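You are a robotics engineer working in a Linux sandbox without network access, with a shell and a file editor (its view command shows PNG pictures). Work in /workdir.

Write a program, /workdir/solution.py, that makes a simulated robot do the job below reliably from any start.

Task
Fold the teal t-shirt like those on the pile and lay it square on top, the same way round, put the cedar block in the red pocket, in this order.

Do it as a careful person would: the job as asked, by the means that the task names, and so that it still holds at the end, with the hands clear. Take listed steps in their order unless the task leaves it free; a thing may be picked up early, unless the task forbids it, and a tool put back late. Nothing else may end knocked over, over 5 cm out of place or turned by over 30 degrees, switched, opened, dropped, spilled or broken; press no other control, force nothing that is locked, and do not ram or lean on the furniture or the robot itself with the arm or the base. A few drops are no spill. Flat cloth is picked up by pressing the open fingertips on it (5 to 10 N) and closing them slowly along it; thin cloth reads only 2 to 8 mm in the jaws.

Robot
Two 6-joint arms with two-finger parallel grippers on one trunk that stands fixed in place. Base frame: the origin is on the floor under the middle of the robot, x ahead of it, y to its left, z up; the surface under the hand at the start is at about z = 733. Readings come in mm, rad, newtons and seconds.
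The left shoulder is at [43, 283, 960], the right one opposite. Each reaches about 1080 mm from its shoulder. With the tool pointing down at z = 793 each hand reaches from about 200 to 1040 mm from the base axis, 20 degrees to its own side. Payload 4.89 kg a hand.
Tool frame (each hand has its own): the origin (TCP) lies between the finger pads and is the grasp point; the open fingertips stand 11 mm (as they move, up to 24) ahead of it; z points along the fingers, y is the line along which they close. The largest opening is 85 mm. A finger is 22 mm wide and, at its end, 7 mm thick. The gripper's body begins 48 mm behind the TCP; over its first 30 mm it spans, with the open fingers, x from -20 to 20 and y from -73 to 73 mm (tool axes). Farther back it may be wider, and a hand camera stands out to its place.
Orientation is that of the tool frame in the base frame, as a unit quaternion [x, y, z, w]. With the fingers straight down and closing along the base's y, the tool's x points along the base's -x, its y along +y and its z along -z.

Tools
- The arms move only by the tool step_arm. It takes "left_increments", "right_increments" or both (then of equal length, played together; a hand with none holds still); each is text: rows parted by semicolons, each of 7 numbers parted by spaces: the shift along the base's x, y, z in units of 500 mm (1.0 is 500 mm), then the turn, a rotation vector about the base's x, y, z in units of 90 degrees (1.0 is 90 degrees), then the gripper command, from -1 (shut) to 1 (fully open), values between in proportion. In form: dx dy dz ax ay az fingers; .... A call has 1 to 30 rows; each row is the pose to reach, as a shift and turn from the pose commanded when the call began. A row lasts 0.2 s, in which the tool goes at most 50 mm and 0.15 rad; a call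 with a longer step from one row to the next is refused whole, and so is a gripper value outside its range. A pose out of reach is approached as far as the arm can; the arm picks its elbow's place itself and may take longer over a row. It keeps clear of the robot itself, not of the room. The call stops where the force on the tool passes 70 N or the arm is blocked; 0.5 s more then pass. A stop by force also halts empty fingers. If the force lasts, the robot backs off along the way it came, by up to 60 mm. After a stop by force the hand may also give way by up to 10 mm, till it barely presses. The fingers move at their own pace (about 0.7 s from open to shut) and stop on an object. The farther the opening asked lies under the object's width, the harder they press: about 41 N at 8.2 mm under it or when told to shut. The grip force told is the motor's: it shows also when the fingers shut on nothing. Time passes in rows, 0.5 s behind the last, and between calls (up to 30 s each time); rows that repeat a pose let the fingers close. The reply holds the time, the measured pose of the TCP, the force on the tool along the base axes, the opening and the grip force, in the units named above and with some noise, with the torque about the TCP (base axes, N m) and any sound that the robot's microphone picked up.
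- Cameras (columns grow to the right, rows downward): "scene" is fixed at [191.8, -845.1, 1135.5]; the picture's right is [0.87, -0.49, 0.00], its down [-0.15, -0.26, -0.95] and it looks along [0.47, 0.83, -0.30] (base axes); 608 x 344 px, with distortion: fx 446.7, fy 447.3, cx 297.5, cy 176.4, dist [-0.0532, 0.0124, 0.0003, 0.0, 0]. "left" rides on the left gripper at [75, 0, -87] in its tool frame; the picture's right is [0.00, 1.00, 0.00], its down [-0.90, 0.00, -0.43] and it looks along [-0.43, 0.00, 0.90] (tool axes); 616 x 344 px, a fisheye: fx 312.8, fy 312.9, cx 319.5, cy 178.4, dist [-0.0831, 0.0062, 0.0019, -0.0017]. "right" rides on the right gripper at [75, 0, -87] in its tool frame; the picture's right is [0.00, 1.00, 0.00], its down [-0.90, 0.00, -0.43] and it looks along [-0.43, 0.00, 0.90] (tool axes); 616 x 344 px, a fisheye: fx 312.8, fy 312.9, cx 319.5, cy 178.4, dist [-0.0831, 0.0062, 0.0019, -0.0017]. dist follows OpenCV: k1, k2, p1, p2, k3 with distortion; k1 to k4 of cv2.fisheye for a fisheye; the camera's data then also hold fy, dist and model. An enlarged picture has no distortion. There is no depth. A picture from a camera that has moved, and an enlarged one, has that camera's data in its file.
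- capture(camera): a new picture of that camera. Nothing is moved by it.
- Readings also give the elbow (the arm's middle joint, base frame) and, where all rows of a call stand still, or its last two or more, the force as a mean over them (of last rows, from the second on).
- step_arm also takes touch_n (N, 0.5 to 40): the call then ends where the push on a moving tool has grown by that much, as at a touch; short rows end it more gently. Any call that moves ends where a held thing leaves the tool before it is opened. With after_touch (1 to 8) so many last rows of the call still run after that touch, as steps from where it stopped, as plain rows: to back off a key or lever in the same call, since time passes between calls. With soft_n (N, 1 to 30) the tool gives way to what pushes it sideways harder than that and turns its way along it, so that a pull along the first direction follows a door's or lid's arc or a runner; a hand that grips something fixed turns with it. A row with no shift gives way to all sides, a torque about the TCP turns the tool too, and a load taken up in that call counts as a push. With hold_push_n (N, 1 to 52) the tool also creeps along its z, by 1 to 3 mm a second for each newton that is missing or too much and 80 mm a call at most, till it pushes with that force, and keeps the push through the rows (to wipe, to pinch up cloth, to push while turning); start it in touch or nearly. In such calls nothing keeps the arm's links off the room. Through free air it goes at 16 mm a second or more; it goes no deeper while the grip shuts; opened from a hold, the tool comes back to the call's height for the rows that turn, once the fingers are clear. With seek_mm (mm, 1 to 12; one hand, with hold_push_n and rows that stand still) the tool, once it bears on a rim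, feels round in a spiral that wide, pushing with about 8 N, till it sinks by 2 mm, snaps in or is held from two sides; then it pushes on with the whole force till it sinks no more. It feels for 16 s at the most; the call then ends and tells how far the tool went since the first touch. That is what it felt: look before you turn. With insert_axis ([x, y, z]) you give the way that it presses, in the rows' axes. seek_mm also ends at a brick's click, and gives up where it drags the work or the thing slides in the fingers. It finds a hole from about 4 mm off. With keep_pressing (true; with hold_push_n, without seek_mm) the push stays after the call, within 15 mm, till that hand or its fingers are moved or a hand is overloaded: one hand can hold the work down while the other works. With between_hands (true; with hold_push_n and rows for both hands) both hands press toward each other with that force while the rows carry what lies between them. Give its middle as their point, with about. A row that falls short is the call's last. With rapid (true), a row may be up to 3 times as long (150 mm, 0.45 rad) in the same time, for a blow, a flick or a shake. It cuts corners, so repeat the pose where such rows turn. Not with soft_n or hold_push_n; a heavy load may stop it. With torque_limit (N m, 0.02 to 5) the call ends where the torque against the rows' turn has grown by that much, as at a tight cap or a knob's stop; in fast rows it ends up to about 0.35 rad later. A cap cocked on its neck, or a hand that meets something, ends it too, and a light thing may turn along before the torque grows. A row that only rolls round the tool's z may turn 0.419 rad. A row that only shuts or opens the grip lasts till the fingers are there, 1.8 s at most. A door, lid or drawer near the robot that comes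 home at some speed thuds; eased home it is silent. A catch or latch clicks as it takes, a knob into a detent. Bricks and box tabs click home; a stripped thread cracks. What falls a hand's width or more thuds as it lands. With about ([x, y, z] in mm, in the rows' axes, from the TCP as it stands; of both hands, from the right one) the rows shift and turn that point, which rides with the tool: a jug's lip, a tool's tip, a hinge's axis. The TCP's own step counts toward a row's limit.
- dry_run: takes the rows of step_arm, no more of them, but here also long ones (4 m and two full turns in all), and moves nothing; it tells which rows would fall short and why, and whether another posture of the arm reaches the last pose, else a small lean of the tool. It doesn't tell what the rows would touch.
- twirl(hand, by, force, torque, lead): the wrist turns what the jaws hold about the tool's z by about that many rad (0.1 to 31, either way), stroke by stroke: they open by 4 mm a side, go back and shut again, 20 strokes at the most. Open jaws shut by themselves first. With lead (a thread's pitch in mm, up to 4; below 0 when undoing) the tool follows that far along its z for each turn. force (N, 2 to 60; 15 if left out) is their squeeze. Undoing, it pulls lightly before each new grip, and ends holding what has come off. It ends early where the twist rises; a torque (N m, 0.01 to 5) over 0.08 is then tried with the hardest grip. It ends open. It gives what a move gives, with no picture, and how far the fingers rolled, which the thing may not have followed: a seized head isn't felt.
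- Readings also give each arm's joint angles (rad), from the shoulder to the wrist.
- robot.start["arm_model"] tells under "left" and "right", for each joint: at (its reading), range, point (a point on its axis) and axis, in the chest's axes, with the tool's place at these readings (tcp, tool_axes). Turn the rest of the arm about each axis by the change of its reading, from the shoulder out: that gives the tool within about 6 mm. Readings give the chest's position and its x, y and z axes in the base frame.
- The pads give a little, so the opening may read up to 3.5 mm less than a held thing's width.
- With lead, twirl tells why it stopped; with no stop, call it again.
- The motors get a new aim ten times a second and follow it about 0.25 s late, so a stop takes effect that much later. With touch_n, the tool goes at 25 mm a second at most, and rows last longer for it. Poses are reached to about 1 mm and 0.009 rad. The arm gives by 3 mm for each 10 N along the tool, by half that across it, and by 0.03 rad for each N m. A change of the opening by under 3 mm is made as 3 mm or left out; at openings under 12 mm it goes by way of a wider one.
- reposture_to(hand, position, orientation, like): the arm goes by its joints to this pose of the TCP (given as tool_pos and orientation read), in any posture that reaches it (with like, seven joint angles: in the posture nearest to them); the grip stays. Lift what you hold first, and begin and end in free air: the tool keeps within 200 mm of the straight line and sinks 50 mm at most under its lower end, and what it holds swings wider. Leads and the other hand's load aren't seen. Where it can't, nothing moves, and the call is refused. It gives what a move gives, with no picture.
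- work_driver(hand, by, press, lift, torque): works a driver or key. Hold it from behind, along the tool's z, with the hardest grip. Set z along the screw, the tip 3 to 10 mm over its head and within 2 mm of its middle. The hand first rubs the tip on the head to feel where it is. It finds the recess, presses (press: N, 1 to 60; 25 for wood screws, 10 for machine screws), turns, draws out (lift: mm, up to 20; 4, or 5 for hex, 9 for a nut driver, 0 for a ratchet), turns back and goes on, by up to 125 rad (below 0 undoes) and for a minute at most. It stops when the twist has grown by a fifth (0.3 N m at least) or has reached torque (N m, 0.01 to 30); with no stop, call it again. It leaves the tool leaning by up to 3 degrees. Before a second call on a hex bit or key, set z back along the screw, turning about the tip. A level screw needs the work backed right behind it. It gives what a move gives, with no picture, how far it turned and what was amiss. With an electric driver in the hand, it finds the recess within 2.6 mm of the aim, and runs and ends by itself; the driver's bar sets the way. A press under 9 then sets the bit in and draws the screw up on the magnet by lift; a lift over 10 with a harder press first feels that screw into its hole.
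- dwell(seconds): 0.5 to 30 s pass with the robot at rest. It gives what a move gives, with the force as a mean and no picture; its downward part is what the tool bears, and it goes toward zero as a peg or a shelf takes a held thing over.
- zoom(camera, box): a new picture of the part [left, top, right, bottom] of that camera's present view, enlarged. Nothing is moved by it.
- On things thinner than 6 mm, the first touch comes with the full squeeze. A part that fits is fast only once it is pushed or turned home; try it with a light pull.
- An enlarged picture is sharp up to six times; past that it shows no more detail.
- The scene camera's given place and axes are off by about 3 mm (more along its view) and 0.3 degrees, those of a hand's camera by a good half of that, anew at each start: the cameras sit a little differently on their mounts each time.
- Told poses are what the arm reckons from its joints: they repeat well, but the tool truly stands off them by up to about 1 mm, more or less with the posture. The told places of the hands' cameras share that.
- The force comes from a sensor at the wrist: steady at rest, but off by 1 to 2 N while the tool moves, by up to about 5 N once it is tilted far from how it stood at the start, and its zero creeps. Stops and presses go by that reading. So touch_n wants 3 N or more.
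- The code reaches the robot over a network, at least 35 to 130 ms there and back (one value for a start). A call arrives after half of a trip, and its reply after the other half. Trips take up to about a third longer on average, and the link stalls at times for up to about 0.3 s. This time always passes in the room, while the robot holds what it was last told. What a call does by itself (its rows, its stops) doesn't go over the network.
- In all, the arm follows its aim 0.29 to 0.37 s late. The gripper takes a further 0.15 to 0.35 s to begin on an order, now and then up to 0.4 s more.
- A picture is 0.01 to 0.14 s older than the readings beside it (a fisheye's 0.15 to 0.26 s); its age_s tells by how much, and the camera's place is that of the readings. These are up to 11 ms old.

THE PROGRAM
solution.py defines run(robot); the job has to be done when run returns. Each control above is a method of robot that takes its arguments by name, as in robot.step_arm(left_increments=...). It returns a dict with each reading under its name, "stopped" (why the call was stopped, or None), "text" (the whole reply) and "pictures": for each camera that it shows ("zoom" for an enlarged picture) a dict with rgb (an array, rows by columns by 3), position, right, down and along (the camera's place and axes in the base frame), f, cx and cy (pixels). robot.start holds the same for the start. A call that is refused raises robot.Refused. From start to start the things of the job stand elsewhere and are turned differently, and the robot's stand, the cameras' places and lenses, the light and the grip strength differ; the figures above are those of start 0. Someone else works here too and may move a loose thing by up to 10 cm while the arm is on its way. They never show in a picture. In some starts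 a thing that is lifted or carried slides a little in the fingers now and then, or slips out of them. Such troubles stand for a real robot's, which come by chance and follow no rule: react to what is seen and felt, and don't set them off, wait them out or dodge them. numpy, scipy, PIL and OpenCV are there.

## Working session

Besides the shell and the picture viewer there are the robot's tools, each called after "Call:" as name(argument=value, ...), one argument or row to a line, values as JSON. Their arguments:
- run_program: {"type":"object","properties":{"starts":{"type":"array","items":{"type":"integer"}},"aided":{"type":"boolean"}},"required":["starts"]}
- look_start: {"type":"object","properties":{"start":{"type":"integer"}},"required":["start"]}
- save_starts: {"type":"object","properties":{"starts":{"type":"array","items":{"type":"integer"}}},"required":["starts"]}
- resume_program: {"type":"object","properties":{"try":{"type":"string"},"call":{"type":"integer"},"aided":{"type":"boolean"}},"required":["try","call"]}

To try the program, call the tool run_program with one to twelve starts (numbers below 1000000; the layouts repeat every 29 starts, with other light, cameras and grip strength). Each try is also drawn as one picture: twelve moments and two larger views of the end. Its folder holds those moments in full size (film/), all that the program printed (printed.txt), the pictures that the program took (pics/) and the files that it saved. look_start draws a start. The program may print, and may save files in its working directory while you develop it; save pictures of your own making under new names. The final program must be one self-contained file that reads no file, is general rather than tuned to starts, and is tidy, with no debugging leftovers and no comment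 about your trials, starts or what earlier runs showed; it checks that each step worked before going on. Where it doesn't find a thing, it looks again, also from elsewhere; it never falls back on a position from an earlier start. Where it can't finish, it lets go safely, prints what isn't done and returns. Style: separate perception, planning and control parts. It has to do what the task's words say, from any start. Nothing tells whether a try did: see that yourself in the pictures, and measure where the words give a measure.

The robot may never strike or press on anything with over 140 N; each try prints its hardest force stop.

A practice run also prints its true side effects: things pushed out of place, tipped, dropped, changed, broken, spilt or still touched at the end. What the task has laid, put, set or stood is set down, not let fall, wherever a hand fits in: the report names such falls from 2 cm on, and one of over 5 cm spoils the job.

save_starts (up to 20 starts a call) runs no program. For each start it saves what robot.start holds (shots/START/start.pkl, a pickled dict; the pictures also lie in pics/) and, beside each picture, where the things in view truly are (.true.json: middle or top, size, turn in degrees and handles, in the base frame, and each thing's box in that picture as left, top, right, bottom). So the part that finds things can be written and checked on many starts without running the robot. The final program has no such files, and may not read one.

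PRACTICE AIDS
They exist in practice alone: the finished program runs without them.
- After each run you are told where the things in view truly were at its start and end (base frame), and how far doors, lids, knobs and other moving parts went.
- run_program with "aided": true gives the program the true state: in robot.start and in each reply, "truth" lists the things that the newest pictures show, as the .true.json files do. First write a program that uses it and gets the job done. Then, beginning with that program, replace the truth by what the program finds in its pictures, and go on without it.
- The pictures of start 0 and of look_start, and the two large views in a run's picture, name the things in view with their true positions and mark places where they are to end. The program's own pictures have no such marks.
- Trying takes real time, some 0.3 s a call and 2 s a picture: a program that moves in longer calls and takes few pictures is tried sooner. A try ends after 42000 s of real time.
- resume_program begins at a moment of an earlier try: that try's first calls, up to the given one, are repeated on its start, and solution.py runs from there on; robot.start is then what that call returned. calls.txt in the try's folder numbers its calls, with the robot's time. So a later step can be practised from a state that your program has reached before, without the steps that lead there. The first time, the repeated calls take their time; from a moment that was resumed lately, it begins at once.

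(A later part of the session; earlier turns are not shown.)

```bash
cd /workdir; cat dev/parts/e_job.py
```

```text
# ---------------------------------------------------------------------------------------------
# The job
# ---------------------------------------------------------------------------------------------

MOST_MOVES = 9  # for the shirt and for the block, with those that have to be repeated
# How the shirt is looked at: its outline's height, the hands' height, and how far ahead of its middle they look.
SHIRT_VIEWS = {Stage.SPREAD: (3, 340, (-130, 130)), Stage.ONE_SIDE_IN: (4, 380, (0,)),
               Stage.STRIP: (6, 300, (0,)), Stage.PACKET: (13, 280, (0,))}


class Job:
    def __init__(self, robot):
        self.hands = Hands(robot)
        self.z = ROUGH_DESK_Z
        self.desk = None  # Frame of the work area
        self.pile = None  # Rectangle, along toward the collars
        self.pile_z = None
        self.width = None  # of the folded shirt
        self.scale = 1.0  # of the shirt against the pattern
        self.chest = None  # what the shirt's chest looks like
        self.frame = None  # of the shirt: hem middle, toward the collar
        self.place = None  # where the shirt was last known to lie
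        self.seen = []  # the pictures that it was last seen in
        self.pocket = None  # Rectangle
        self.block_place = None  # where the block was last known to be

    # Getting out of the way

    def park(self, hand):
        self.hands.move({hand: Pose.upright((520, 380 * SIDE[hand]), self.z + 260, 0, FULL_GAP)})

    def part_hands(self):
        """Each hand goes up and toward its own side."""
        self.hands.move_toward({hand: pose.shifted(90 * unit(ARM_BASE[hand][:2] - pose.tip[:2]), 70)
                                for hand, pose in self.hands.poses().items()})

    def get_clear(self):
        """Set down what the hands hold, and take them out of the way."""
        for hand in [hand for hand in HANDS if self.hands.holds(hand)]:
            with suppress(Trouble):
                self.hands.touch_down(hand, self.hands.pose(hand).tip[2] - self.z - 6)
        for hand in HANDS:
            if self.hands.pose(hand).tip[2] < self.z + 110:
                with suppress(Trouble):
                    self.hands.let_go([hand], min(max(self.hands.gap(hand) + 14, 44), FULL_GAP), rise=3)
        with suppress(Trouble):
            self.part_hands()

    # Looking

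    def look_down(self, place, height, apart=140.0):
        return self.hands.look_from({hand: viewpoint(hand, place, self.z, height, SIDE[hand] * apart)
                                     for hand in HANDS})

    def look_at_shirt(self, stage):
        """Look at the place where the shirt should be, and follow it if it lies off that place."""
        thickness, height, depths = SHIRT_VIEWS[stage]
        for _ in range(3):
            self.seen = [p for depth in depths for p in self.look_down(self.place + (depth, 0), height)]
            cloth = cloth_near(TopView.around(self.seen, self.z + thickness, self.place, 400), self.place)
            off, self.place = np.linalg.norm(cloth.middle - self.place), cloth.middle
            if off < 70:
                break
        return cloth

    def inspect_shirt(self, expected):
        """The stage that the shirt is seen to be in, and its cloth."""
        with suppress(Trouble):
            cloth = self.look_at_shirt(expected)
            if stage_of(cloth, self.pile) == expected:
                return expected, cloth
        cloth = self.look_at_shirt(Stage.SPREAD)
        stage = stage_of(cloth, self.pile)
        return stage, cloth if stage == Stage.SPREAD else self.look_at_shirt(stage)

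    def look_at_pile(self, place):
        return [picture for shift in ((-50, 30), (40, -70)) for picture in
                self.hands.look_from({"left": viewpoint("left", place + (shift[0], 0), self.z, 330, shift[1])})]

    def look_around(self):
        """Where the shirt and the pile are. On the way, both cameras are set to show the same colours."""
        own = {hand: [] for hand in HANDS}
        for count, place in enumerate(((520, 100), (800, 100), (650, 300), (650, -150))):
            for hand, picture in zip(HANDS, self.look_down(np.array(place, float), 370, apart=230)):
                own[hand].append(picture)
            gains = {hand: colour_gains(own[hand]) for hand in HANDS}
            found = find_shirt_and_pile([picture.balanced(gains[hand]) for hand in HANDS for picture in own[hand]])
            if found and count:
                self.hands.colour_gains = gains
                return [cloth.middle for cloth in found]
        raise Trouble("the shirt and the pile were not both found")

    def survey(self):
        """Find the pile, the free place beside it and their heights; returns the shirt's cloth."""
        self.place, pile_place = self.look_around()
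        self.hands.follow([{"right": Pose.upright(self.place + (-120, -60), self.z + height, 0, 30)}
                           for height in (90, 32)])
        self.hands.touch_down("right", 64)
        self.z = self.hands.pose("right").tip[2] - 3.3
        self.hands.move({"right": self.hands.pose("right").shifted(up=90)})
        self.park("right")

        over_pile = self.look_at_pile(pile_place)
        self.pile_z = print_height(over_pile, pile_place, self.z + np.arange(10, 110, 2.0)) + 4
        self.read_pile(over_pile, pile_place, 0)
        shirt = read_shirt(self.look_at_shirt(Stage.SPREAD))
        self.chest = chest_sample(self.seen, self.z + 3, shirt)
        self.read_pile(over_pile, pile_place, collar_heading(over_pile, self.pile_z, self.pile, self.chest))
        self.desk = work_area(shirt, self.pile)
        self.width = self.pile.width - 2
        return shirt.cloth

    def read_pile(self, pictures, place, collar):
        view = TopView.around(pictures, self.pile_z - 12, place, 260)
        self.pile = read_rectangle(cloth_near(view, place).points, collar)

    # Folding

    def come_down_on(self, grips, clearance=12.0, first=()):
        """Bring the open fingers just over the cloth, and see that it still lies as it was seen."""
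        hover = {hand: in_reach(hand, grip.shifted(up=clearance).backed(70)) for hand, grip in grips.items()}
        self.hands.follow([*first, hover])
        for picture, grip in zip(self.hands.pictures(grips), grips.values()):
            if cloth_has_moved(self.seen, [picture], self.z + clearance / 2, grip.tip):
                raise Trouble("the shirt has been moved")
        self.hands.move({hand: grip.shifted(up=clearance) for hand, grip in grips.items()}, 30)

    def choose_side(self, shirt):
        """The shirt's frame as its smoother side shows it, with `across` pointing to that side."""
        def cost(side):
            frame = shirt.frame.facing(side * shirt.frame.across)
            pull = plan_first_grips(frame, shirt.scale, self.width, self.desk, self.z).pull
            crossing = max(0.0, frame.point(225, 100)[1] * np.sign(frame.across[1]) - 150)
            return max(shirt.rumpled[side] - 12, 0) + 0.1 * np.linalg.norm(pull) + 0.02 * crossing
        frame = shirt.frame.facing(min((1, -1), key=cost) * shirt.frame.across)
        outline = shirt.cloth.outline[frame.local(shirt.cloth.outline)[:, 1] > 20]
        frame, self.scale, _ = PATTERN.fit(frame, shirt.scale, outline, free_scale=True)
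        return frame

    def fold_first_side(self, cloth):
        frame = self.choose_side(read_shirt(cloth))
        plan = plan_first_grips(frame, self.scale, self.width, self.desk, self.z)
        near_hand, far_hand = plan.near_hand, OTHER[plan.near_hand]
        grips = {near_hand: in_reach(near_hand, plan.near, plan.away)}
        if plan.pull.any():
            self.park(far_hand)
            self.come_down_on(grips)
            self.hands.pinch([near_hand])
            self.hands.move({near_hand: self.hands.pose(near_hand).shifted(plan.pull)}, 20)
            frame = replace(frame, origin=frame.origin + plan.pull)
            above = in_reach(far_hand, plan.far.shifted(plan.pull, 20), plan.away).backed(130)
            self.hands.move_toward({far_hand: in_reach(far_hand, above.shifted(200 * frame.across, 40))})
            self.seen = self.hands.look_from({far_hand: in_reach(far_hand, above)})
            far = plan.far.tip[:2] + plan.pull
            outline = cloth_near(TopView.around(self.seen, self.z + 3, far, 300), far).outline
            frame, _, _ = PATTERN.fit(frame, self.scale, outline[np.linalg.norm(outline - far, axis=1) < 200])
            plan = plan_first_grips(frame, self.scale, self.width, self.desk, self.z)
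            grips = {}
        grips[far_hand] = in_reach(far_hand, plan.far.shifted(up=12), plan.away).shifted(up=-12)
        self.come_down_on(grips)
        self.hands.pinch(grips)

        hang = self.width / 2 + FOLD_TAKE_UP + HALF_PATTERN[:, 1].max() * self.scale
        lift, lay = plan_first_fold(self.hands.poses(), hang, frame.point(220 * self.scale), self.desk, self.z)
        hem_hand = near_hand if frame.along @ plan.away > 0 else far_hand
        along = -SIDE[hem_hand] * self.desk.across
        self.frame = Frame(lay[-1][hem_hand].tip[:2] - 24 * along - (self.width / 2 - 16) * self.desk.along,
                           along, self.desk.along)
        self.place = self.frame.point(235 * self.scale, -60)
        self.hands.follow(lift, 35)
        self.hands.follow(lay, 25)
        self.hands.let_go(HANDS)

    def fold_second_side(self, cloth):
        self.frame, first_line = read_one_side_in(cloth, self.frame, self.scale, self.width)
        line = np.clip(self.width - first_line, first_line - 12, first_line + 12)
        sleeve_hand, grips = plan_second_grips(self.frame, self.scale, cloth, line, self.z)
        pull = plan_pull(self.frame, self.scale, self.width, self.desk, self.z) if len(grips) == 2 else 0.0
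        self.come_down_on(grips)
        self.hands.pinch(grips)
        self.place = self.frame.point(220 * self.scale, -pull - EDGE_GAP / 2)
        self.hands.follow(plan_second_fold(self.frame, grips, sleeve_hand, line, pull, self.z), 25)
        self.hands.let_go(grips)

    def fold_hem_up(self, cloth):
        strip = read_strip(cloth, heading(self.frame.along))
        self.frame = strip.frame.facing(self.desk.along)
        grips, way = plan_hem_fold(strip, self.desk, self.z)
        middle = np.mean([grip.tip for grip in grips.values()], axis=0)
        apart = {hand: in_reach(hand, grip.shifted(0.7 * (grip.tip - middle)[:2] + (-40, 30 * SIDE[hand]), 150))
                 for hand, grip in grips.items()}
        self.come_down_on(grips, 20, first=[apart])
        self.hands.pinch(grips)
        self.hands.follow(way, 25)
        self.hands.let_go(HANDS, 26)
        self.part_hands()
        self.place = strip.frame.point(0.75 * strip.length)

    def lay_on_pile(self, cloth):
        packet = read_rectangle(cloth.points, heading(self.frame.along))
        self.park("right")
        self.read_pile(self.look_at_pile(self.pile.frame.origin), self.pile.frame.origin,
                       heading(self.pile.frame.along))
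        grip, yaw = plan_ridge_grip(packet, self.z)
        self.come_down_on({"left": grip}, 26, first=[{"left": in_reach("left", grip.shifted(up=180))}])
        self.hands.gather("left")
        lift, lay = plan_stacking(packet, yaw, self.pile, self.z, self.pile_z)
        self.hands.follow(lift, 25)
        self.hands.follow(lay, 15)
        self.hands.let_go(["left"], gap=64, rise=8, back=60)

    def fold_and_stack(self):
        """Make the move that the shirt's state calls for, and look at what came of it, until it is on the pile."""
        moves = (self.fold_first_side, self.fold_second_side, self.fold_hem_up, self.lay_on_pile)
        stage, cloth = Stage.SPREAD, self.survey()
        for _ in range(MOST_MOVES):
            try:
                moves[stage](cloth)
                stage = Stage(stage + 1)
            except Trouble:
                self.get_clear()
            if stage == Stage.ON_PILE:
                return
            stage, cloth = self.inspect_shirt(stage)
        raise Trouble("a fold went wrong again and again")

    def smooth_stack(self):
        """Pat the shirt flat, and see that it lies like those under it."""
        above, *way = plan_smoothing(self.pile, self.pile_z)
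        self.hands.move(above)
        self.hands.follow(way, 28)
        middle = self.pile.frame.origin
        pictures = self.look_at_pile(middle)
        top_z = print_height(pictures, middle, self.pile_z + np.arange(-14, 60, 2.0))
        top = cloth_near(TopView.around(pictures, top_z - 4, middle, 260), middle)
        collar = collar_heading(pictures, top_z, self.pile, self.chest)
        if not top.face_up or direction(collar) @ self.pile.frame.along < 0.7:
            raise Trouble("its front does not show as on the others")
        if self.pile.overhang(top.points).max() > 25:
            raise Trouble("it reaches over the pile's edge")

    # The block

    def search_block(self):
        """Look over the desk for the block, and look closely at each thing that might be it."""
        rejected = []
        for hand, ahead, aside in (("right", 280, -290), ("right", 200, -60), ("left", 150, 200),
                                   ("right", 100, -400), ("left", 50, 400)):
            self.park(OTHER[hand])
            place = self.desk.point(ahead, aside)
            pictures = [p for shift in (-50, 50) for p in
                        self.hands.look_from({hand: viewpoint(hand, place + (shift, 0), self.z, 300, shift)})]
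            for _ in range(3):
                guess = find_block(pictures, self.z, place, 260, rejected)
                if guess is None:
                    break
                block = self.look_at_block(hand, guess.frame.origin)
                if block:
                    return hand, block
                rejected.append(guess.frame.origin)
        raise Trouble("the block was not found")

    def look_at_block(self, hand, place):
        pictures = self.hands.look_from({hand: viewpoint(hand, place, self.z, 150)})
        block = find_block(pictures, self.z, place, 130)
        return block if block and block.is_plain else None

    def locate_block(self):
        """The block and the hand on its side: where it was left or lost, else anywhere."""
        if self.block_place is None:
            return self.search_block()
        hand = "left" if self.desk.local(self.block_place)[1] > -120 else "right"
        self.park(OTHER[hand])
        if self.pocket and self.pocket.overhang([self.block_place]).max() < 70:
            for height in (150, 200):
                pictures = self.hands.look_from({hand: viewpoint(hand, self.pocket.frame.origin, self.z, height)})
                self.pocket = find_pocket(pictures, self.z + POCKET_RIM, self.block_place) or self.pocket
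                block = find_block_on_tray(pictures, self.z + TRAY_FLOOR, self.pocket)
                if block:
                    return hand, block
        block = self.look_at_block(hand, self.block_place)
        return (hand, block) if block else self.search_block()

    def locate_pocket(self):
        for along, across in ((-150, 0), (-150, -120), (-150, 120), (0, 0)):
            near = self.pile.frame.origin + along * self.desk.along + across * self.desk.across
            pictures = self.hands.look_from({"left": viewpoint("left", near, self.z, 240)})
            pocket = find_pocket(pictures, self.z + POCKET_RIM, near)
            if pocket:
                return pocket
        raise Trouble("the red pocket was not found")

    def pick_block(self, hand, block):
        """The left hand prefers the block's ends, as the pocket has room for fingers there; the right one its sides."""
        for long_way in (hand == "left", hand != "left"):
            grip, span = plan_block_grip(hand, block, long_way)
            self.hands.move_toward({hand: in_reach(hand, grip.shifted(up=130))})
            if block_has_moved(self.hands.look_from({hand: grip.shifted(up=60)}), block):
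                raise Trouble("the block has been moved")
            self.hands.sink(hand, 60, force=6.0)
            short = self.hands.pose(hand).tip[2] - grip.tip[2]
            if short < 6:
                self.hands.follow([{hand: grip.shifted(up=max(short, 0)).opened(span - 12)}] * 2)
                if abs(self.hands.gap(hand) - span) > 6:
                    raise Trouble("the fingers missed the block")
                return
        raise Trouble("there is no room for the fingers beside the block")

    def carry_block(self, hand, places, yaw, ground_z):
        """Carry the block low by way of some places, and set it down at the last."""
        held = self.hands.pose(hand)
        height = self.z + BLOCK_CARRY_HEIGHT + BLOCK_GRIP_HEIGHT
        poses = [replace(held, tip=at_height(held.tip, height)),
                 *(in_reach(hand, Pose.upright(place, height, yaw, held.gap)) for place in places),
                 Pose.upright(places[-1], ground_z + BLOCK_GRIP_HEIGHT + 16, yaw, held.gap)]
        try:
            self.hands.follow([{hand: pose} for pose in poses], 22)
            self.hands.touch_down(hand, 28)
        finally:
            self.block_place = self.hands.pose(hand).tip[:2]
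        self.hands.let_go([hand], max(self.hands.gap(hand), held.gap + 10) + 14)

    def move_block_on(self, hand, block):
        """The right hand sets the block down for the left one, which takes it to the pocket."""
        if hand == "right":
            self.pick_block(hand, block)
            clear_of_neighbours = self.desk.point(self.desk.local(block.frame.origin)[0], -170)
            self.carry_block(hand, [clear_of_neighbours, self.desk.point(10, 0)], heading(self.desk.across), self.z)
        else:
            self.pocket = self.locate_pocket()
            self.pick_block(hand, block)
            middle = self.pocket.frame.origin
            in_line = self.desk.point(self.desk.local(middle)[0], max(self.desk.local(block.frame.origin)[1], 100))
            self.carry_block(hand, [in_line, middle], wrap(heading(self.pocket.frame.across), 180), self.z + TRAY_FLOOR)

    def pocket_block(self):
        """Move the block on until it is seen to lie in the pocket."""
        for _ in range(MOST_MOVES):
            hand, block = self.locate_block()
            self.block_place = block.frame.origin
            if self.pocket and self.pocket.has_in_middle(self.block_place):
                return self.park(hand)
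            try:
                self.move_block_on(hand, block)
            except Trouble:
                self.get_clear()
        raise Trouble("it got away again and again")


def run(robot):
    job = Job(robot)

    def succeeds(step, undone):
        try:
            step()
        except (Trouble, ValueError) as trouble:
            job.get_clear()
            print(f"Not done: {undone} ({trouble}).")
            return False
        return True

    if succeeds(job.fold_and_stack, "the shirt is not folded and on the pile, so the block was left where it is"):
        succeeds(job.smooth_stack, "the shirt does not lie neatly on the pile")
        succeeds(job.pocket_block, "the block is not in the pocket")
```

```bash
cd /workdir; cat dev/parts/a_head.py; cat dev/parts/b_see.py
```

```text
"""Fold the teal t-shirt, lay it on the pile, then put the cedar block in the red pocket.

The shirt is folded in four moves:
  1. Both hands lift it by one fold line and lay it face down across the desk. That shakes it
     out and leaves the first side folded in.
  2. They fold the second side in, by its sleeve and its hem corner.
  3. They bring the hem up to the shoulders.
  4. The left hand gathers that fold into a stiff ridge and turns the packet over onto the pile.

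Lengths are in mm and angles in degrees, in the base frame.
"""
from contextlib import suppress
from copy import copy
from dataclasses import dataclass, replace
from enum import IntEnum
from itertools import combinations

import cv2
import numpy as np
from scipy import ndimage
from scipy.optimize import least_squares
from scipy.spatial import cKDTree
from scipy.spatial.transform import Rotation

HANDS = ("left", "right")
SIDE = {"left": 1, "right": -1}
OTHER = {"left": "right", "right": "left"}
UP = np.array([0.0, 0.0, 1.0])
ROUGH_DESK_Z = 733.0
TRAY_FLOOR, POCKET_RIM = 5.0, 12.0  # over the desk
FULL_GAP = 85.0
FINGER_LENGTH = 23.0  # from the TCP to the nearly shut fingertips

TEAL = np.float32([57, 89, 81])  # the cloth, as a camera without a colour cast shows it
# Half the outline of a t-shirt as (way from the hem, way from the middle line); it is scaled to fit.
HALF_PATTERN = np.array([(0, 0), (0, 166), (268, 166), (247, 205), (343, 257),
                         (402, 161), (433, 72), (448, 56), (437, 28), (435, 0)], float)
# Length, width and height of the block, by the face that it lies on.
BLOCK_STANCES = ((40, 26, 28), (40, 28, 26), (28, 26, 40))


class Trouble(Exception):
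    """A step did not go as planned."""


def unit(vector):
    return np.asarray(vector, float) / np.linalg.norm(vector)


def heading(vector):
    return float(np.degrees(np.arctan2(vector[1], vector[0])))


def direction(angle):
    return np.array([np.cos(np.radians(angle)), np.sin(np.radians(angle))])


def left_of(vector):
    return np.array([-vector[1], vector[0]])


def wrap(angle, period=360.0):
    return (angle + period / 2) % period - period / 2


def at_height(point, z):
    return np.array([point[0], point[1], z], float)


@dataclass
class Frame:
    """Axes in the plane of the desk."""
    origin: np.ndarray
    along: np.ndarray
    across: np.ndarray

    @staticmethod
    def turned(origin, angle):
        return Frame(np.asarray(origin, float), direction(angle), direction(angle + 90))

    def point(self, along, across=0.0):
        return self.origin + along * self.along + across * self.across

    def local(self, points):
        return (np.asarray(points) - self.origin) @ np.array([self.along, self.across]).T

    def facing(self, way):
        """The same axes, with `across` on the side of `way`."""
        return self if self.across @ way >= 0 else replace(self, across=-self.across)


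# ---------------------------------------------------------------------------------------------
# Perception
# ---------------------------------------------------------------------------------------------

class Picture:
    """A picture from a hand camera, with the part of it that the gripper leaves clear."""

    def __init__(self, camera, tcp, rotation, gap):
        self.camera = camera
        self.position = np.asarray(camera["position"], float)
        self.rgb = np.asarray(camera["rgb"], np.float32)
        self.clear = np.zeros(self.rgb.shape[:2], np.uint8)
        self.clear[2:-2, 2:-2] = 1
        half = gap / 2
        finger = [(15, half - 4, 28 - gap / 8), (15, half + 11, 28 - gap / 8),
                  (15, half - 4, -30), (22, half + 34, -38)]
        palm = [(22, 0, -34), (22, half + 34, -22), (22, half + 40, -75), (40, 0, -75)]
        for part in (finger, palm):
            for side in (1, -1):
                corners = [(x * face, y * side, z) for x, y, z in part for face in (1, -1)]
                columns, rows, _ = self.project(tcp + rotation.apply(corners))
                cv2.fillConvexPoly(self.clear, cv2.convexHull(np.int32(np.c_[columns, rows])), 0)

    def balanced(self, gains):
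        picture = copy(self)
        picture.rgb = self.rgb * gains
        return picture

    def project(self, points):
        """Columns and rows of points, and how far they lie off the lens's axis (rad)."""
        camera = self.camera
        x, y, z = ((points - self.position) @ np.asarray(camera[axis]) for axis in ("right", "down", "along"))
        radius = np.hypot(x, y) + 1e-9
        angle = np.arctan2(radius, z)
        bent = angle * np.polyval([*camera["dist"][::-1], 1.0], angle ** 2)
        return (camera["cx"] + camera["f"] * bent * x / radius,
                camera["cy"] + camera["fy"] * bent * y / radius, angle)

    def sample(self, points):
        """Colours at a grid of points, and which of them are in view."""
        columns, rows, angle = (np.float32(values) for values in self.project(points))
        seen = (cv2.remap(self.clear, columns, rows, cv2.INTER_NEAREST) > 0) & (angle < 0.98)
        return cv2.remap(self.rgb, columns, rows, cv2.INTER_LINEAR), seen


class TopView:
    """A level plane seen from above, each cell from the picture that looks at it most steeply."""

    def __init__(self, pictures, z, frame, reach, cell=2.0):
        self.cell = cell
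        along, across = (np.arange(-r, r + cell / 2, cell) for r in np.broadcast_to(reach, 2))
        self.points = frame.origin + along[:, None, None] * frame.along + across[None, :, None] * frame.across
        grid = np.dstack([self.points, np.full(self.points.shape[:2], z)])
        self.rgb = np.zeros(grid.shape, np.float32)
        best = np.zeros(grid.shape[:2])
        for picture in pictures:
            colours, seen = picture.sample(grid)
            steepness = seen * (picture.position[2] - z) / np.linalg.norm(grid - picture.position, axis=2)
            self.rgb[steepness > best] = colours[steepness > best]
            best = np.maximum(best, steepness)
        self.seen = best > 0

    @staticmethod
    def around(pictures, z, centre, reach, cell=2.0):
        return TopView(pictures, z, Frame.turned(centre[:2], 0), reach, cell)

    def teal(self):
        red, green, blue = np.moveaxis(cv2.GaussianBlur(self.rgb, (0, 0), 0.8), 2, 0)
        mask = (green - red > 0.07 * (green + red) + 1) & (blue > 0.62 * green) & (blue < 1.4 * green)
        return ndimage.binary_opening(mask & self.seen)

    def wood(self):
        return (self.rgb[..., 0] > 1.25 * self.rgb[..., 1]) & self.seen

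    def patches(self, mask, least_area):
        """The connected parts of a mask that are large enough, largest first."""
        labels, _ = ndimage.label(mask)
        areas = np.bincount(labels.ravel())[1:] * self.cell ** 2
        return [labels == k + 1 for k in np.argsort(-areas) if areas[k] >= least_area]

    def cloths(self, least_area=8000):
        """Every teal piece in view, largest first."""
        teal = self.teal()
        outside = self.seen & ~ndimage.binary_fill_holes(teal)
        ground = np.any([np.zeros_like(teal), *self.patches(outside, 16000)], axis=0)
        beside_ground = ndimage.binary_dilation(ground) & ndimage.binary_erosion(self.seen, iterations=3)
        pieces = []
        for patch in self.patches(self.seen & ~ground, least_area):
            white = patch & (self.rgb[..., 0] > 1.15 * np.median(self.rgb[patch, 1])) & ~teal
            white &= ndimage.binary_erosion(patch, iterations=4)
            if teal[patch].mean() > 0.4:
                pieces.append(Cloth(self.points[patch], self.points[patch & beside_ground],
                                    self.points[white], self.cell))
        return pieces


@dataclass
class Cloth:
    """Points of a piece of cloth: all over it, on its outline and on its print."""
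    points: np.ndarray
    outline: np.ndarray
    printed: np.ndarray
    cell: float

    @property
    def area(self):
        return len(self.points) * self.cell ** 2

    @property
    def middle(self):
        return self.points.mean(axis=0)

    @property
    def face_up(self):
        return len(self.printed) * self.cell ** 2 > 600


def cloth_near(view, place):
    pieces = [piece for piece in view.cloths() if np.linalg.norm(piece.points - place, axis=1).min() < 110]
    if not pieces:
        raise Trouble("the cloth is not where it was expected")
    return min(pieces, key=lambda piece: np.linalg.norm(piece.middle - place))


def overview(pictures):
    return TopView.around(pictures, ROUGH_DESK_Z, (720, 100), (480, 800), 3.0)


def colour_gains(pictures):
    """What takes the cast out of one camera's pictures; the least red thing that they show is the cloth."""
    view = overview(pictures)
    colours = cv2.blur(view.rgb, (5, 5))[ndimage.binary_erosion(view.seen, iterations=3)]
    colours = colours[colours[:, 1] > 0.6 * np.median(colours[:, 1])]
    redness = colours[:, 0] / colours[:, 1]
    return TEAL / np.median(colours[redness < np.percentile(redness, 8)], axis=0)


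def find_shirt_and_pile(pictures):
    """The spread shirt and the pile are the two teal things with a print; None unless both show."""
    printed = [piece for piece in overview(pictures).cloths(20000) if piece.face_up]
    if len(printed) < 2 or printed[0].area < 100000:
        return None
    return printed[0], max(printed[1:], key=lambda piece: len(piece.printed))


def print_height(pictures, place, heights):
    """The height at which the pictures agree best on the print near a place."""
    scores = []
    for z in heights:
        views = [TopView.around([picture], z, place, 60) for picture in pictures]
        matches = []
        for first, second in combinations(views, 2):
            both = first.seen & second.seen
            if both.mean() > 0.5:
                matches.append(np.corrcoef(first.rgb[both, 0], second.rgb[both, 0])[0, 1])
        scores.append(np.mean(matches) if matches else -1.0)
    if max(scores) < 0.3:
        raise Trouble("the pictures do not agree on a height")
    return float(heights[int(np.argmax(scores))])


class Pattern:
    """The outline of a t-shirt, to be laid over outline points."""

    def __init__(self):
        corners = np.vstack([HALF_PATTERN, HALF_PATTERN[-2::-1] * (1, -1)])
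        edges = [np.linspace(a, b, int(np.linalg.norm(b - a)), endpoint=False) for a, b in zip(corners, corners[1:])]
        self.points = np.vstack(edges)
        self.normals = np.vstack([np.tile(left_of(unit(edge[1] - edge[0])), (len(edge), 1)) for edge in edges])
        self.tree = cKDTree(self.points)

    def misses(self, frame, scale, outline):
        """How far each point lies outside the pattern."""
        local = frame.local(outline) / scale
        distance, nearest = self.tree.query(local)
        outward = np.sum((local - self.points[nearest]) * self.normals[nearest], axis=1)
        return scale * np.where(distance < 2, outward, np.copysign(distance, outward))

    def fit(self, frame, scale, outline, free_scale=False):
        """The frame (hem middle, toward the collar) and scale nearest to a guess, and their cost."""
        def unpack(values):
            turned = Frame.turned(values[:2], values[2] / 4)
            size = values[3] / 200 if free_scale else scale
            return replace(turned, origin=turned.point(-220 * size)), size

        values = np.r_[frame.point(220 * scale), 4 * heading(frame.along), 200 * scale]
        for tolerance in (20, 6, 2.5):
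            result = least_squares(lambda v: self.misses(*unpack(v), outline), values,
                                   loss="cauchy", f_scale=tolerance, max_nfev=25)
            values = result.x
        fitted, size = unpack(values)
        return fitted.facing(frame.across), size, result.cost


PATTERN = Pattern()


@dataclass
class Shirt:
    """A spread shirt. `rumpled` tells for each side (+1, -1 across) how much outline is out of place."""
    frame: Frame
    scale: float
    rumpled: dict
    cloth: Cloth


def read_shirt(cloth):
    rough = heading(cloth.printed.mean(axis=0) - cloth.middle)
    guesses = [Frame.turned(cloth.middle - 225 * direction(rough + turn), rough + turn) for turn in (-20, 0, 20)]
    frame, scale, _ = min((PATTERN.fit(guess, 1.0, cloth.outline[::2], free_scale=True) for guess in guesses),
                          key=lambda fit: fit[2])
    astray = np.clip((np.abs(PATTERN.misses(frame, scale, cloth.outline)) - 6) / 10, 0, 1) * cloth.cell
    across = frame.local(cloth.outline)[:, 1]
    return Shirt(frame, scale, {side: float(astray[across * side > 0].sum()) for side in (1, -1)}, cloth)


@dataclass
class Rectangle:
    """A frame in the middle of a thing, with its size along and across."""
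    frame: Frame
    length: float
    width: float

    def overhang(self, points):
        """How far the outermost points reach past each of the four edges."""
        local = self.frame.local(points)
        return np.r_[local.max(axis=0), -local.min(axis=0)] - np.tile((self.length / 2, self.width / 2), 2)

    def has_in_middle(self, point):
        return bool(np.all(np.abs(self.frame.local(point)) < (0.2 * self.length, 0.2 * self.width)))


def edge_line(local, axis, sign, span):
    """Slope and offset of the outermost edge toward sign * axis, over a span of the other axis."""
    out, run = sign * local[:, axis], local[:, 1 - axis]
    stations = [s for s in np.arange(*span, 4.0) if np.any(np.abs(run - s) <= 2)]
    if len(stations) < 4:
        raise Trouble("an edge is not in view")
    reach = np.array([sign * out[np.abs(run - s) <= 2].max() for s in stations])
    return least_squares(lambda line: np.polyval(line, stations) - reach, [0.0, np.median(reach)],
                         loss="soft_l1", f_scale=1.5).x


def read_rectangle(points, rough_heading):
    """The rectangle through the straight middle parts of a patch's four edges."""
    centre, _, angle = cv2.minAreaRect(np.float32(points))
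    frame = Frame.turned(centre, rough_heading + wrap(angle - rough_heading, 90))
    for _ in range(2):
        local = frame.local(points)
        half = np.ptp(local, axis=0) / 2
        ends = [edge_line(local, 0, sign, (-0.8 * half[1], 0.8 * half[1])) for sign in (1, -1)]
        sides = [edge_line(local, 1, sign, (-0.8 * half[0], 0.8 * half[0])) for sign in (1, -1)]
        slope = np.average([sides[0][0] + sides[1][0], -ends[0][0] - ends[1][0]], weights=half ** 2) / 2
        frame = Frame.turned(frame.point((ends[0][1] + ends[1][1]) / 2, (sides[0][1] + sides[1][1]) / 2),
                             heading(frame.along) + np.degrees(slope))
    return Rectangle(frame, ends[0][1] - ends[1][1], sides[0][1] - sides[1][1])


class Stage(IntEnum):
    """How far the shirt has got."""
    SPREAD, ONE_SIDE_IN, STRIP, PACKET, ON_PILE = range(5)


def stage_of(cloth, pile):
    """Told from the face and the size of a shirt on the desk."""
    width, length = sorted(cv2.minAreaRect(np.float32(cloth.points))[1])
    if length > 1.75 * pile.length:
        if width > 1.9 * pile.width and cloth.face_up:
            return Stage.SPREAD
        if not cloth.face_up:
            return Stage.ONE_SIDE_IN if width > pile.width + 45 else Stage.STRIP
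    elif abs(length - pile.length) < 55 and abs(width - pile.width) < 55 and not cloth.face_up:
        return Stage.PACKET
    raise Trouble("the shirt has lost its shape")


def read_one_side_in(cloth, rough, scale, width):
    """The frame of a shirt that is folded in on the side of `rough.across`, and that fold's way from its middle."""
    frame = replace(rough, origin=cloth.middle)
    local = frame.local(cloth.points)
    slope, fold = edge_line(local, 1, 1, (-190, 150))
    hem = edge_line(local, 0, -1, (fold - 170, fold - 30))[1]
    frame = Frame.turned(frame.point(hem, fold + slope * hem - width / 2),
                         heading(frame.along + slope * frame.across)).facing(rough.across)
    frame, _, _ = PATTERN.fit(frame, scale, cloth.outline[frame.local(cloth.outline)[:, 1] < 50])
    fold = edge_line(frame.local(cloth.points), 1, 1, (20, 400 * scale))
    return frame, float(np.polyval(fold, 220 * scale))


@dataclass
class Strip:
    """A shirt with both sides folded in."""
    frame: Frame  # hem middle, toward the collar
    length: float  # up to the neck
    width: float
    corners: list  # of the hem


def read_strip(cloth, collar):
    outline = read_rectangle(cloth.points, collar)
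    local = outline.frame.local(cloth.points)
    ends = []
    for sign, share in ((-1, 0.42), (1, 0.25)):
        span = sorted((0.1 * sign * outline.length, 0.45 * sign * outline.length))
        end = edge_line(local, 0, sign, (-share * outline.width, share * outline.width))
        sides = [np.polyval(edge_line(local, 1, side, span), end[1]) for side in (1, -1)]
        ends.append([outline.frame.point(np.polyval(end, side), side) for side in sides])
    hem, neck = np.mean(ends, axis=1)
    return Strip(Frame.turned(hem, heading(neck - hem)), np.linalg.norm(neck - hem), outline.width, ends[0])


def chest_sample(pictures, z, shirt):
    """What the shirt looks like where it will show once it is folded."""
    chest = Frame.turned(shirt.frame.point(322 * shirt.scale), heading(shirt.frame.along))
    return TopView(pictures, z, chest, (74, 60)).rgb[..., 0]


def collar_heading(pictures, z, pile, chest):
    """Which of the pile's four sides has the collar: the turn at which it looks like the shirt's chest."""
    def likeness(angle):
        top = TopView(pictures, z, Frame.turned(pile.frame.origin, angle), (100, 86)).rgb[..., 0]
        return cv2.matchTemplate(top, chest, cv2.TM_CCOEFF_NORMED).max()
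    return wrap(max((heading(pile.frame.along) + turn for turn in (0, 90, 180, 270)), key=likeness))


def cloth_has_moved(before, now, z, place):
    """Whether new pictures show cloth where the old ones showed the desk, or the other way round."""
    old, new = (TopView.around(pictures, z, place, 100) for pictures in (before, now))
    changed = ndimage.binary_opening(old.teal() & new.wood() | old.wood() & new.teal(), iterations=3)
    return changed.sum() * old.cell ** 2 > 1200


def find_pocket(pictures, z, near):
    """The deep red rectangle near the pile, with its long side along; None if it does not show."""
    view = TopView.around(pictures, z, near, 330)
    red, green, blue = np.moveaxis(cv2.GaussianBlur(view.rgb, (0, 0), 1) + 4, 2, 0)
    redness = np.log(red / green)
    grey = (np.abs(redness) < 0.3) & (np.abs(np.log(blue / green)) < 0.35) & view.seen
    found = []
    for level in np.arange(0.5, 1.3, 0.1):
        for patch in view.patches(ndimage.binary_opening(redness > level, iterations=2), 3500):
            patch = ndimage.binary_fill_holes(patch)
            centre, size, angle = cv2.minAreaRect(np.float32(view.points[patch]))
            rim = ndimage.binary_dilation(patch, iterations=8) & ~patch
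            filled = patch.sum() * view.cell ** 2 / np.prod(np.add(size, view.cell))
            if 85 < max(size) < 135 and 42 < min(size) < 80 and filled > 0.8 and view.seen[rim].all() \
                    and grey[rim].mean() > 0.1:
                found.append(Rectangle(Frame.turned(centre, angle + 90 * (size[1] > size[0])), max(size), min(size)))
    return found[len(found) // 2] if found else None


@dataclass
class Block:
    frame: Frame  # along its longer side
    size: tuple  # length, width, height
    foot_z: float
    contrast: float = 0.0

    @property
    def is_plain(self):
        """Whether it stands out more than the grain of the desk ever does."""
        return self.contrast > 0.17


def face_contrast(view, length, width):
    """For each cell: by how much an orange rectangle there stands out from the wood on all four sides."""
    red, green, blue = np.moveaxis(np.log(view.rgb + 3), 2, 0)
    glow = 1.5 * red - 0.5 * green
    wood = np.float32((red - green > 0.2) & view.seen)

    def mean(image, size, shift=(0, 0)):
        smooth = ndimage.uniform_filter(image, [2 * int(s / view.cell / 2) + 1 for s in size], mode="constant")
        return ndimage.shift(smooth, -np.array(shift) / view.cell, order=1) if np.any(shift) else smooth

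    steps = []
    for sign in (1, -1):
        for size, way, half in (((4, 0.8 * width), (sign, 0), length / 2), ((0.8 * length, 4), (0, sign), width / 2)):
            inner, outer = (mean(glow, size, np.multiply(way, half + offset)) for offset in (-3, 3))
            steps.append(np.minimum(inner - outer, 0.5))
    face, border, round_about = (0.8 * length, 0.8 * width), (length + 12, width + 12), (100, 100)
    wood_redness = mean((red - green) * wood, round_about) / (mean(wood, round_about) + 1e-6)
    cedar = (mean(red - green, face) > np.maximum(wood_redness + 0.02, 0.4)) & (mean(green - blue, face) > 0.12)
    even = mean(glow ** 2, face) - mean(glow, face) ** 2 < 0.1 ** 2
    whole = mean(np.float32(view.seen), border) > 0.99
    fits = cedar & even & whole & (mean(wood, border) > 0.85)
    return (0.7 * np.min(steps, axis=0) + 0.3 * np.mean(steps, axis=0)) * fits, whole


def best_face(pictures, ground_z, near, reach, cell, angles, stances, skip=()):
    """The place, turn and stance of the block on which the pictures agree best, away from places to skip."""
    best = None
    for size in stances:
        for angle in angles:
            views = [TopView([p], ground_z + size[2], Frame.turned(near, angle), reach + 30, cell) for p in pictures]
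            contrasts, wholes = zip(*(face_contrast(view, *size[:2]) for view in views))
            score = sum(contrasts) / np.maximum(sum(wholes), min(len(pictures), 2))
            for place in skip:
                score[np.linalg.norm(views[0].points - place, axis=2) < 40] = 0
            peak = np.unravel_index(np.argmax(score), score.shape)
            if best is None or score[peak] > best.contrast:
                best = Block(Frame.turned(views[0].points[peak], angle), size, ground_z, float(score[peak]))
    return best


def find_block(pictures, ground_z, near, reach, skip=()):
    """The block on the desk within reach of a place, by its top face; None if it does not show."""
    rough = best_face(pictures, ground_z, near, reach, 2.5, range(0, 180, 20), BLOCK_STANCES[::2], skip)
    angles = heading(rough.frame.along) + np.arange(-15, 16, 3)
    block = best_face(pictures, ground_z, rough.frame.origin, 20, 1.0, angles, BLOCK_STANCES)
    return block if block.contrast > 0.08 else None


def edges_show(pictures, block):
    """Whether both pairs of edges of the block's top face show about where it is taken to be."""
    view = TopView(pictures, block.foot_z + block.size[2], block.frame, 48, 1.0)
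    well_in_view = ndimage.binary_erosion(view.seen, iterations=4)[..., None]
    pairs = []
    for axis in (0, 1):
        slope = ndimage.gaussian_filter1d(np.log(view.rgb + 10), 1.2, axis, order=1) * well_in_view
        slope = ndimage.uniform_filter1d(slope, int(0.8 * block.size[1 - axis]), 1 - axis)
        edge = ndimage.maximum_filter1d(np.linalg.norm(slope, axis=2), 3, axis)
        half = block.size[axis] // 2
        pairs.append(np.sqrt(np.roll(edge, half, axis) * np.roll(edge, -half, axis)))
    close_by = np.all(np.abs(block.frame.local(view.points)) < (12.5, 9.5), axis=2)
    return np.minimum(*pairs)[close_by].max() > 0.046


def block_has_moved(pictures, block):
    again = find_block(pictures, block.foot_z, block.frame.origin, 60)
    if again and again.is_plain:
        return np.linalg.norm(again.frame.origin - block.frame.origin) > 12
    return not edges_show(pictures, block)


def find_block_on_tray(pictures, ground_z, pocket):
    """The block in the pocket or beside it. It is yellower than the pocket, or else shows by its edges alone."""
    view = TopView(pictures, ground_z + 24, pocket.frame, (190, 60), 1.0)
    red, green, blue = np.moveaxis(np.log(cv2.GaussianBlur(view.rgb, (0, 0), 1.5) + 3), 2, 0)
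    inside = np.all(np.abs(pocket.frame.local(view.points)) < (0.42 * pocket.length, 0.4 * pocket.width), axis=2)
    reddish = (red - green > 0.55 * np.median((red - green)[inside])) & (red > np.median(red[inside]) - 0.6)
    hue = 2 * green - red - blue
    yellow = (hue - np.percentile(hue[inside], 35)) * reddish
    well_in_view = ndimage.binary_erosion(view.seen, iterations=4)
    guesses = []
    for level in (0.1, 0.15, 0.2, 0.27, 0.35):
        for patch in view.patches(ndimage.binary_opening(yellow > level, iterations=5), 550):
            centre, sides, angle = cv2.minAreaRect(np.float32(view.points[patch]))
            contrast = yellow[patch].mean() - yellow[ndimage.binary_dilation(patch, iterations=8) & ~patch].mean()
            if 22 < min(sides) < 42 and max(sides) < 54 and contrast > 0.12 and well_in_view[patch].all():
                size = min(BLOCK_STANCES[::2], key=lambda stance: abs(stance[0] + 2 - max(sides)))
                guesses.append(Block(Frame.turned(centre, angle + 90 * (sides[1] > sides[0])), size, ground_z))
    guesses.sort(key=lambda block: np.linalg.norm(block.frame.origin - pocket.frame.origin))
    guesses += [Block(Frame.turned(pocket.frame.origin, heading(way)), size, ground_z)
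                for way in (pocket.frame.along, pocket.frame.across) for size in BLOCK_STANCES[::2]]
    return next((block for block in guesses if edges_show(pictures, block)), None)
```

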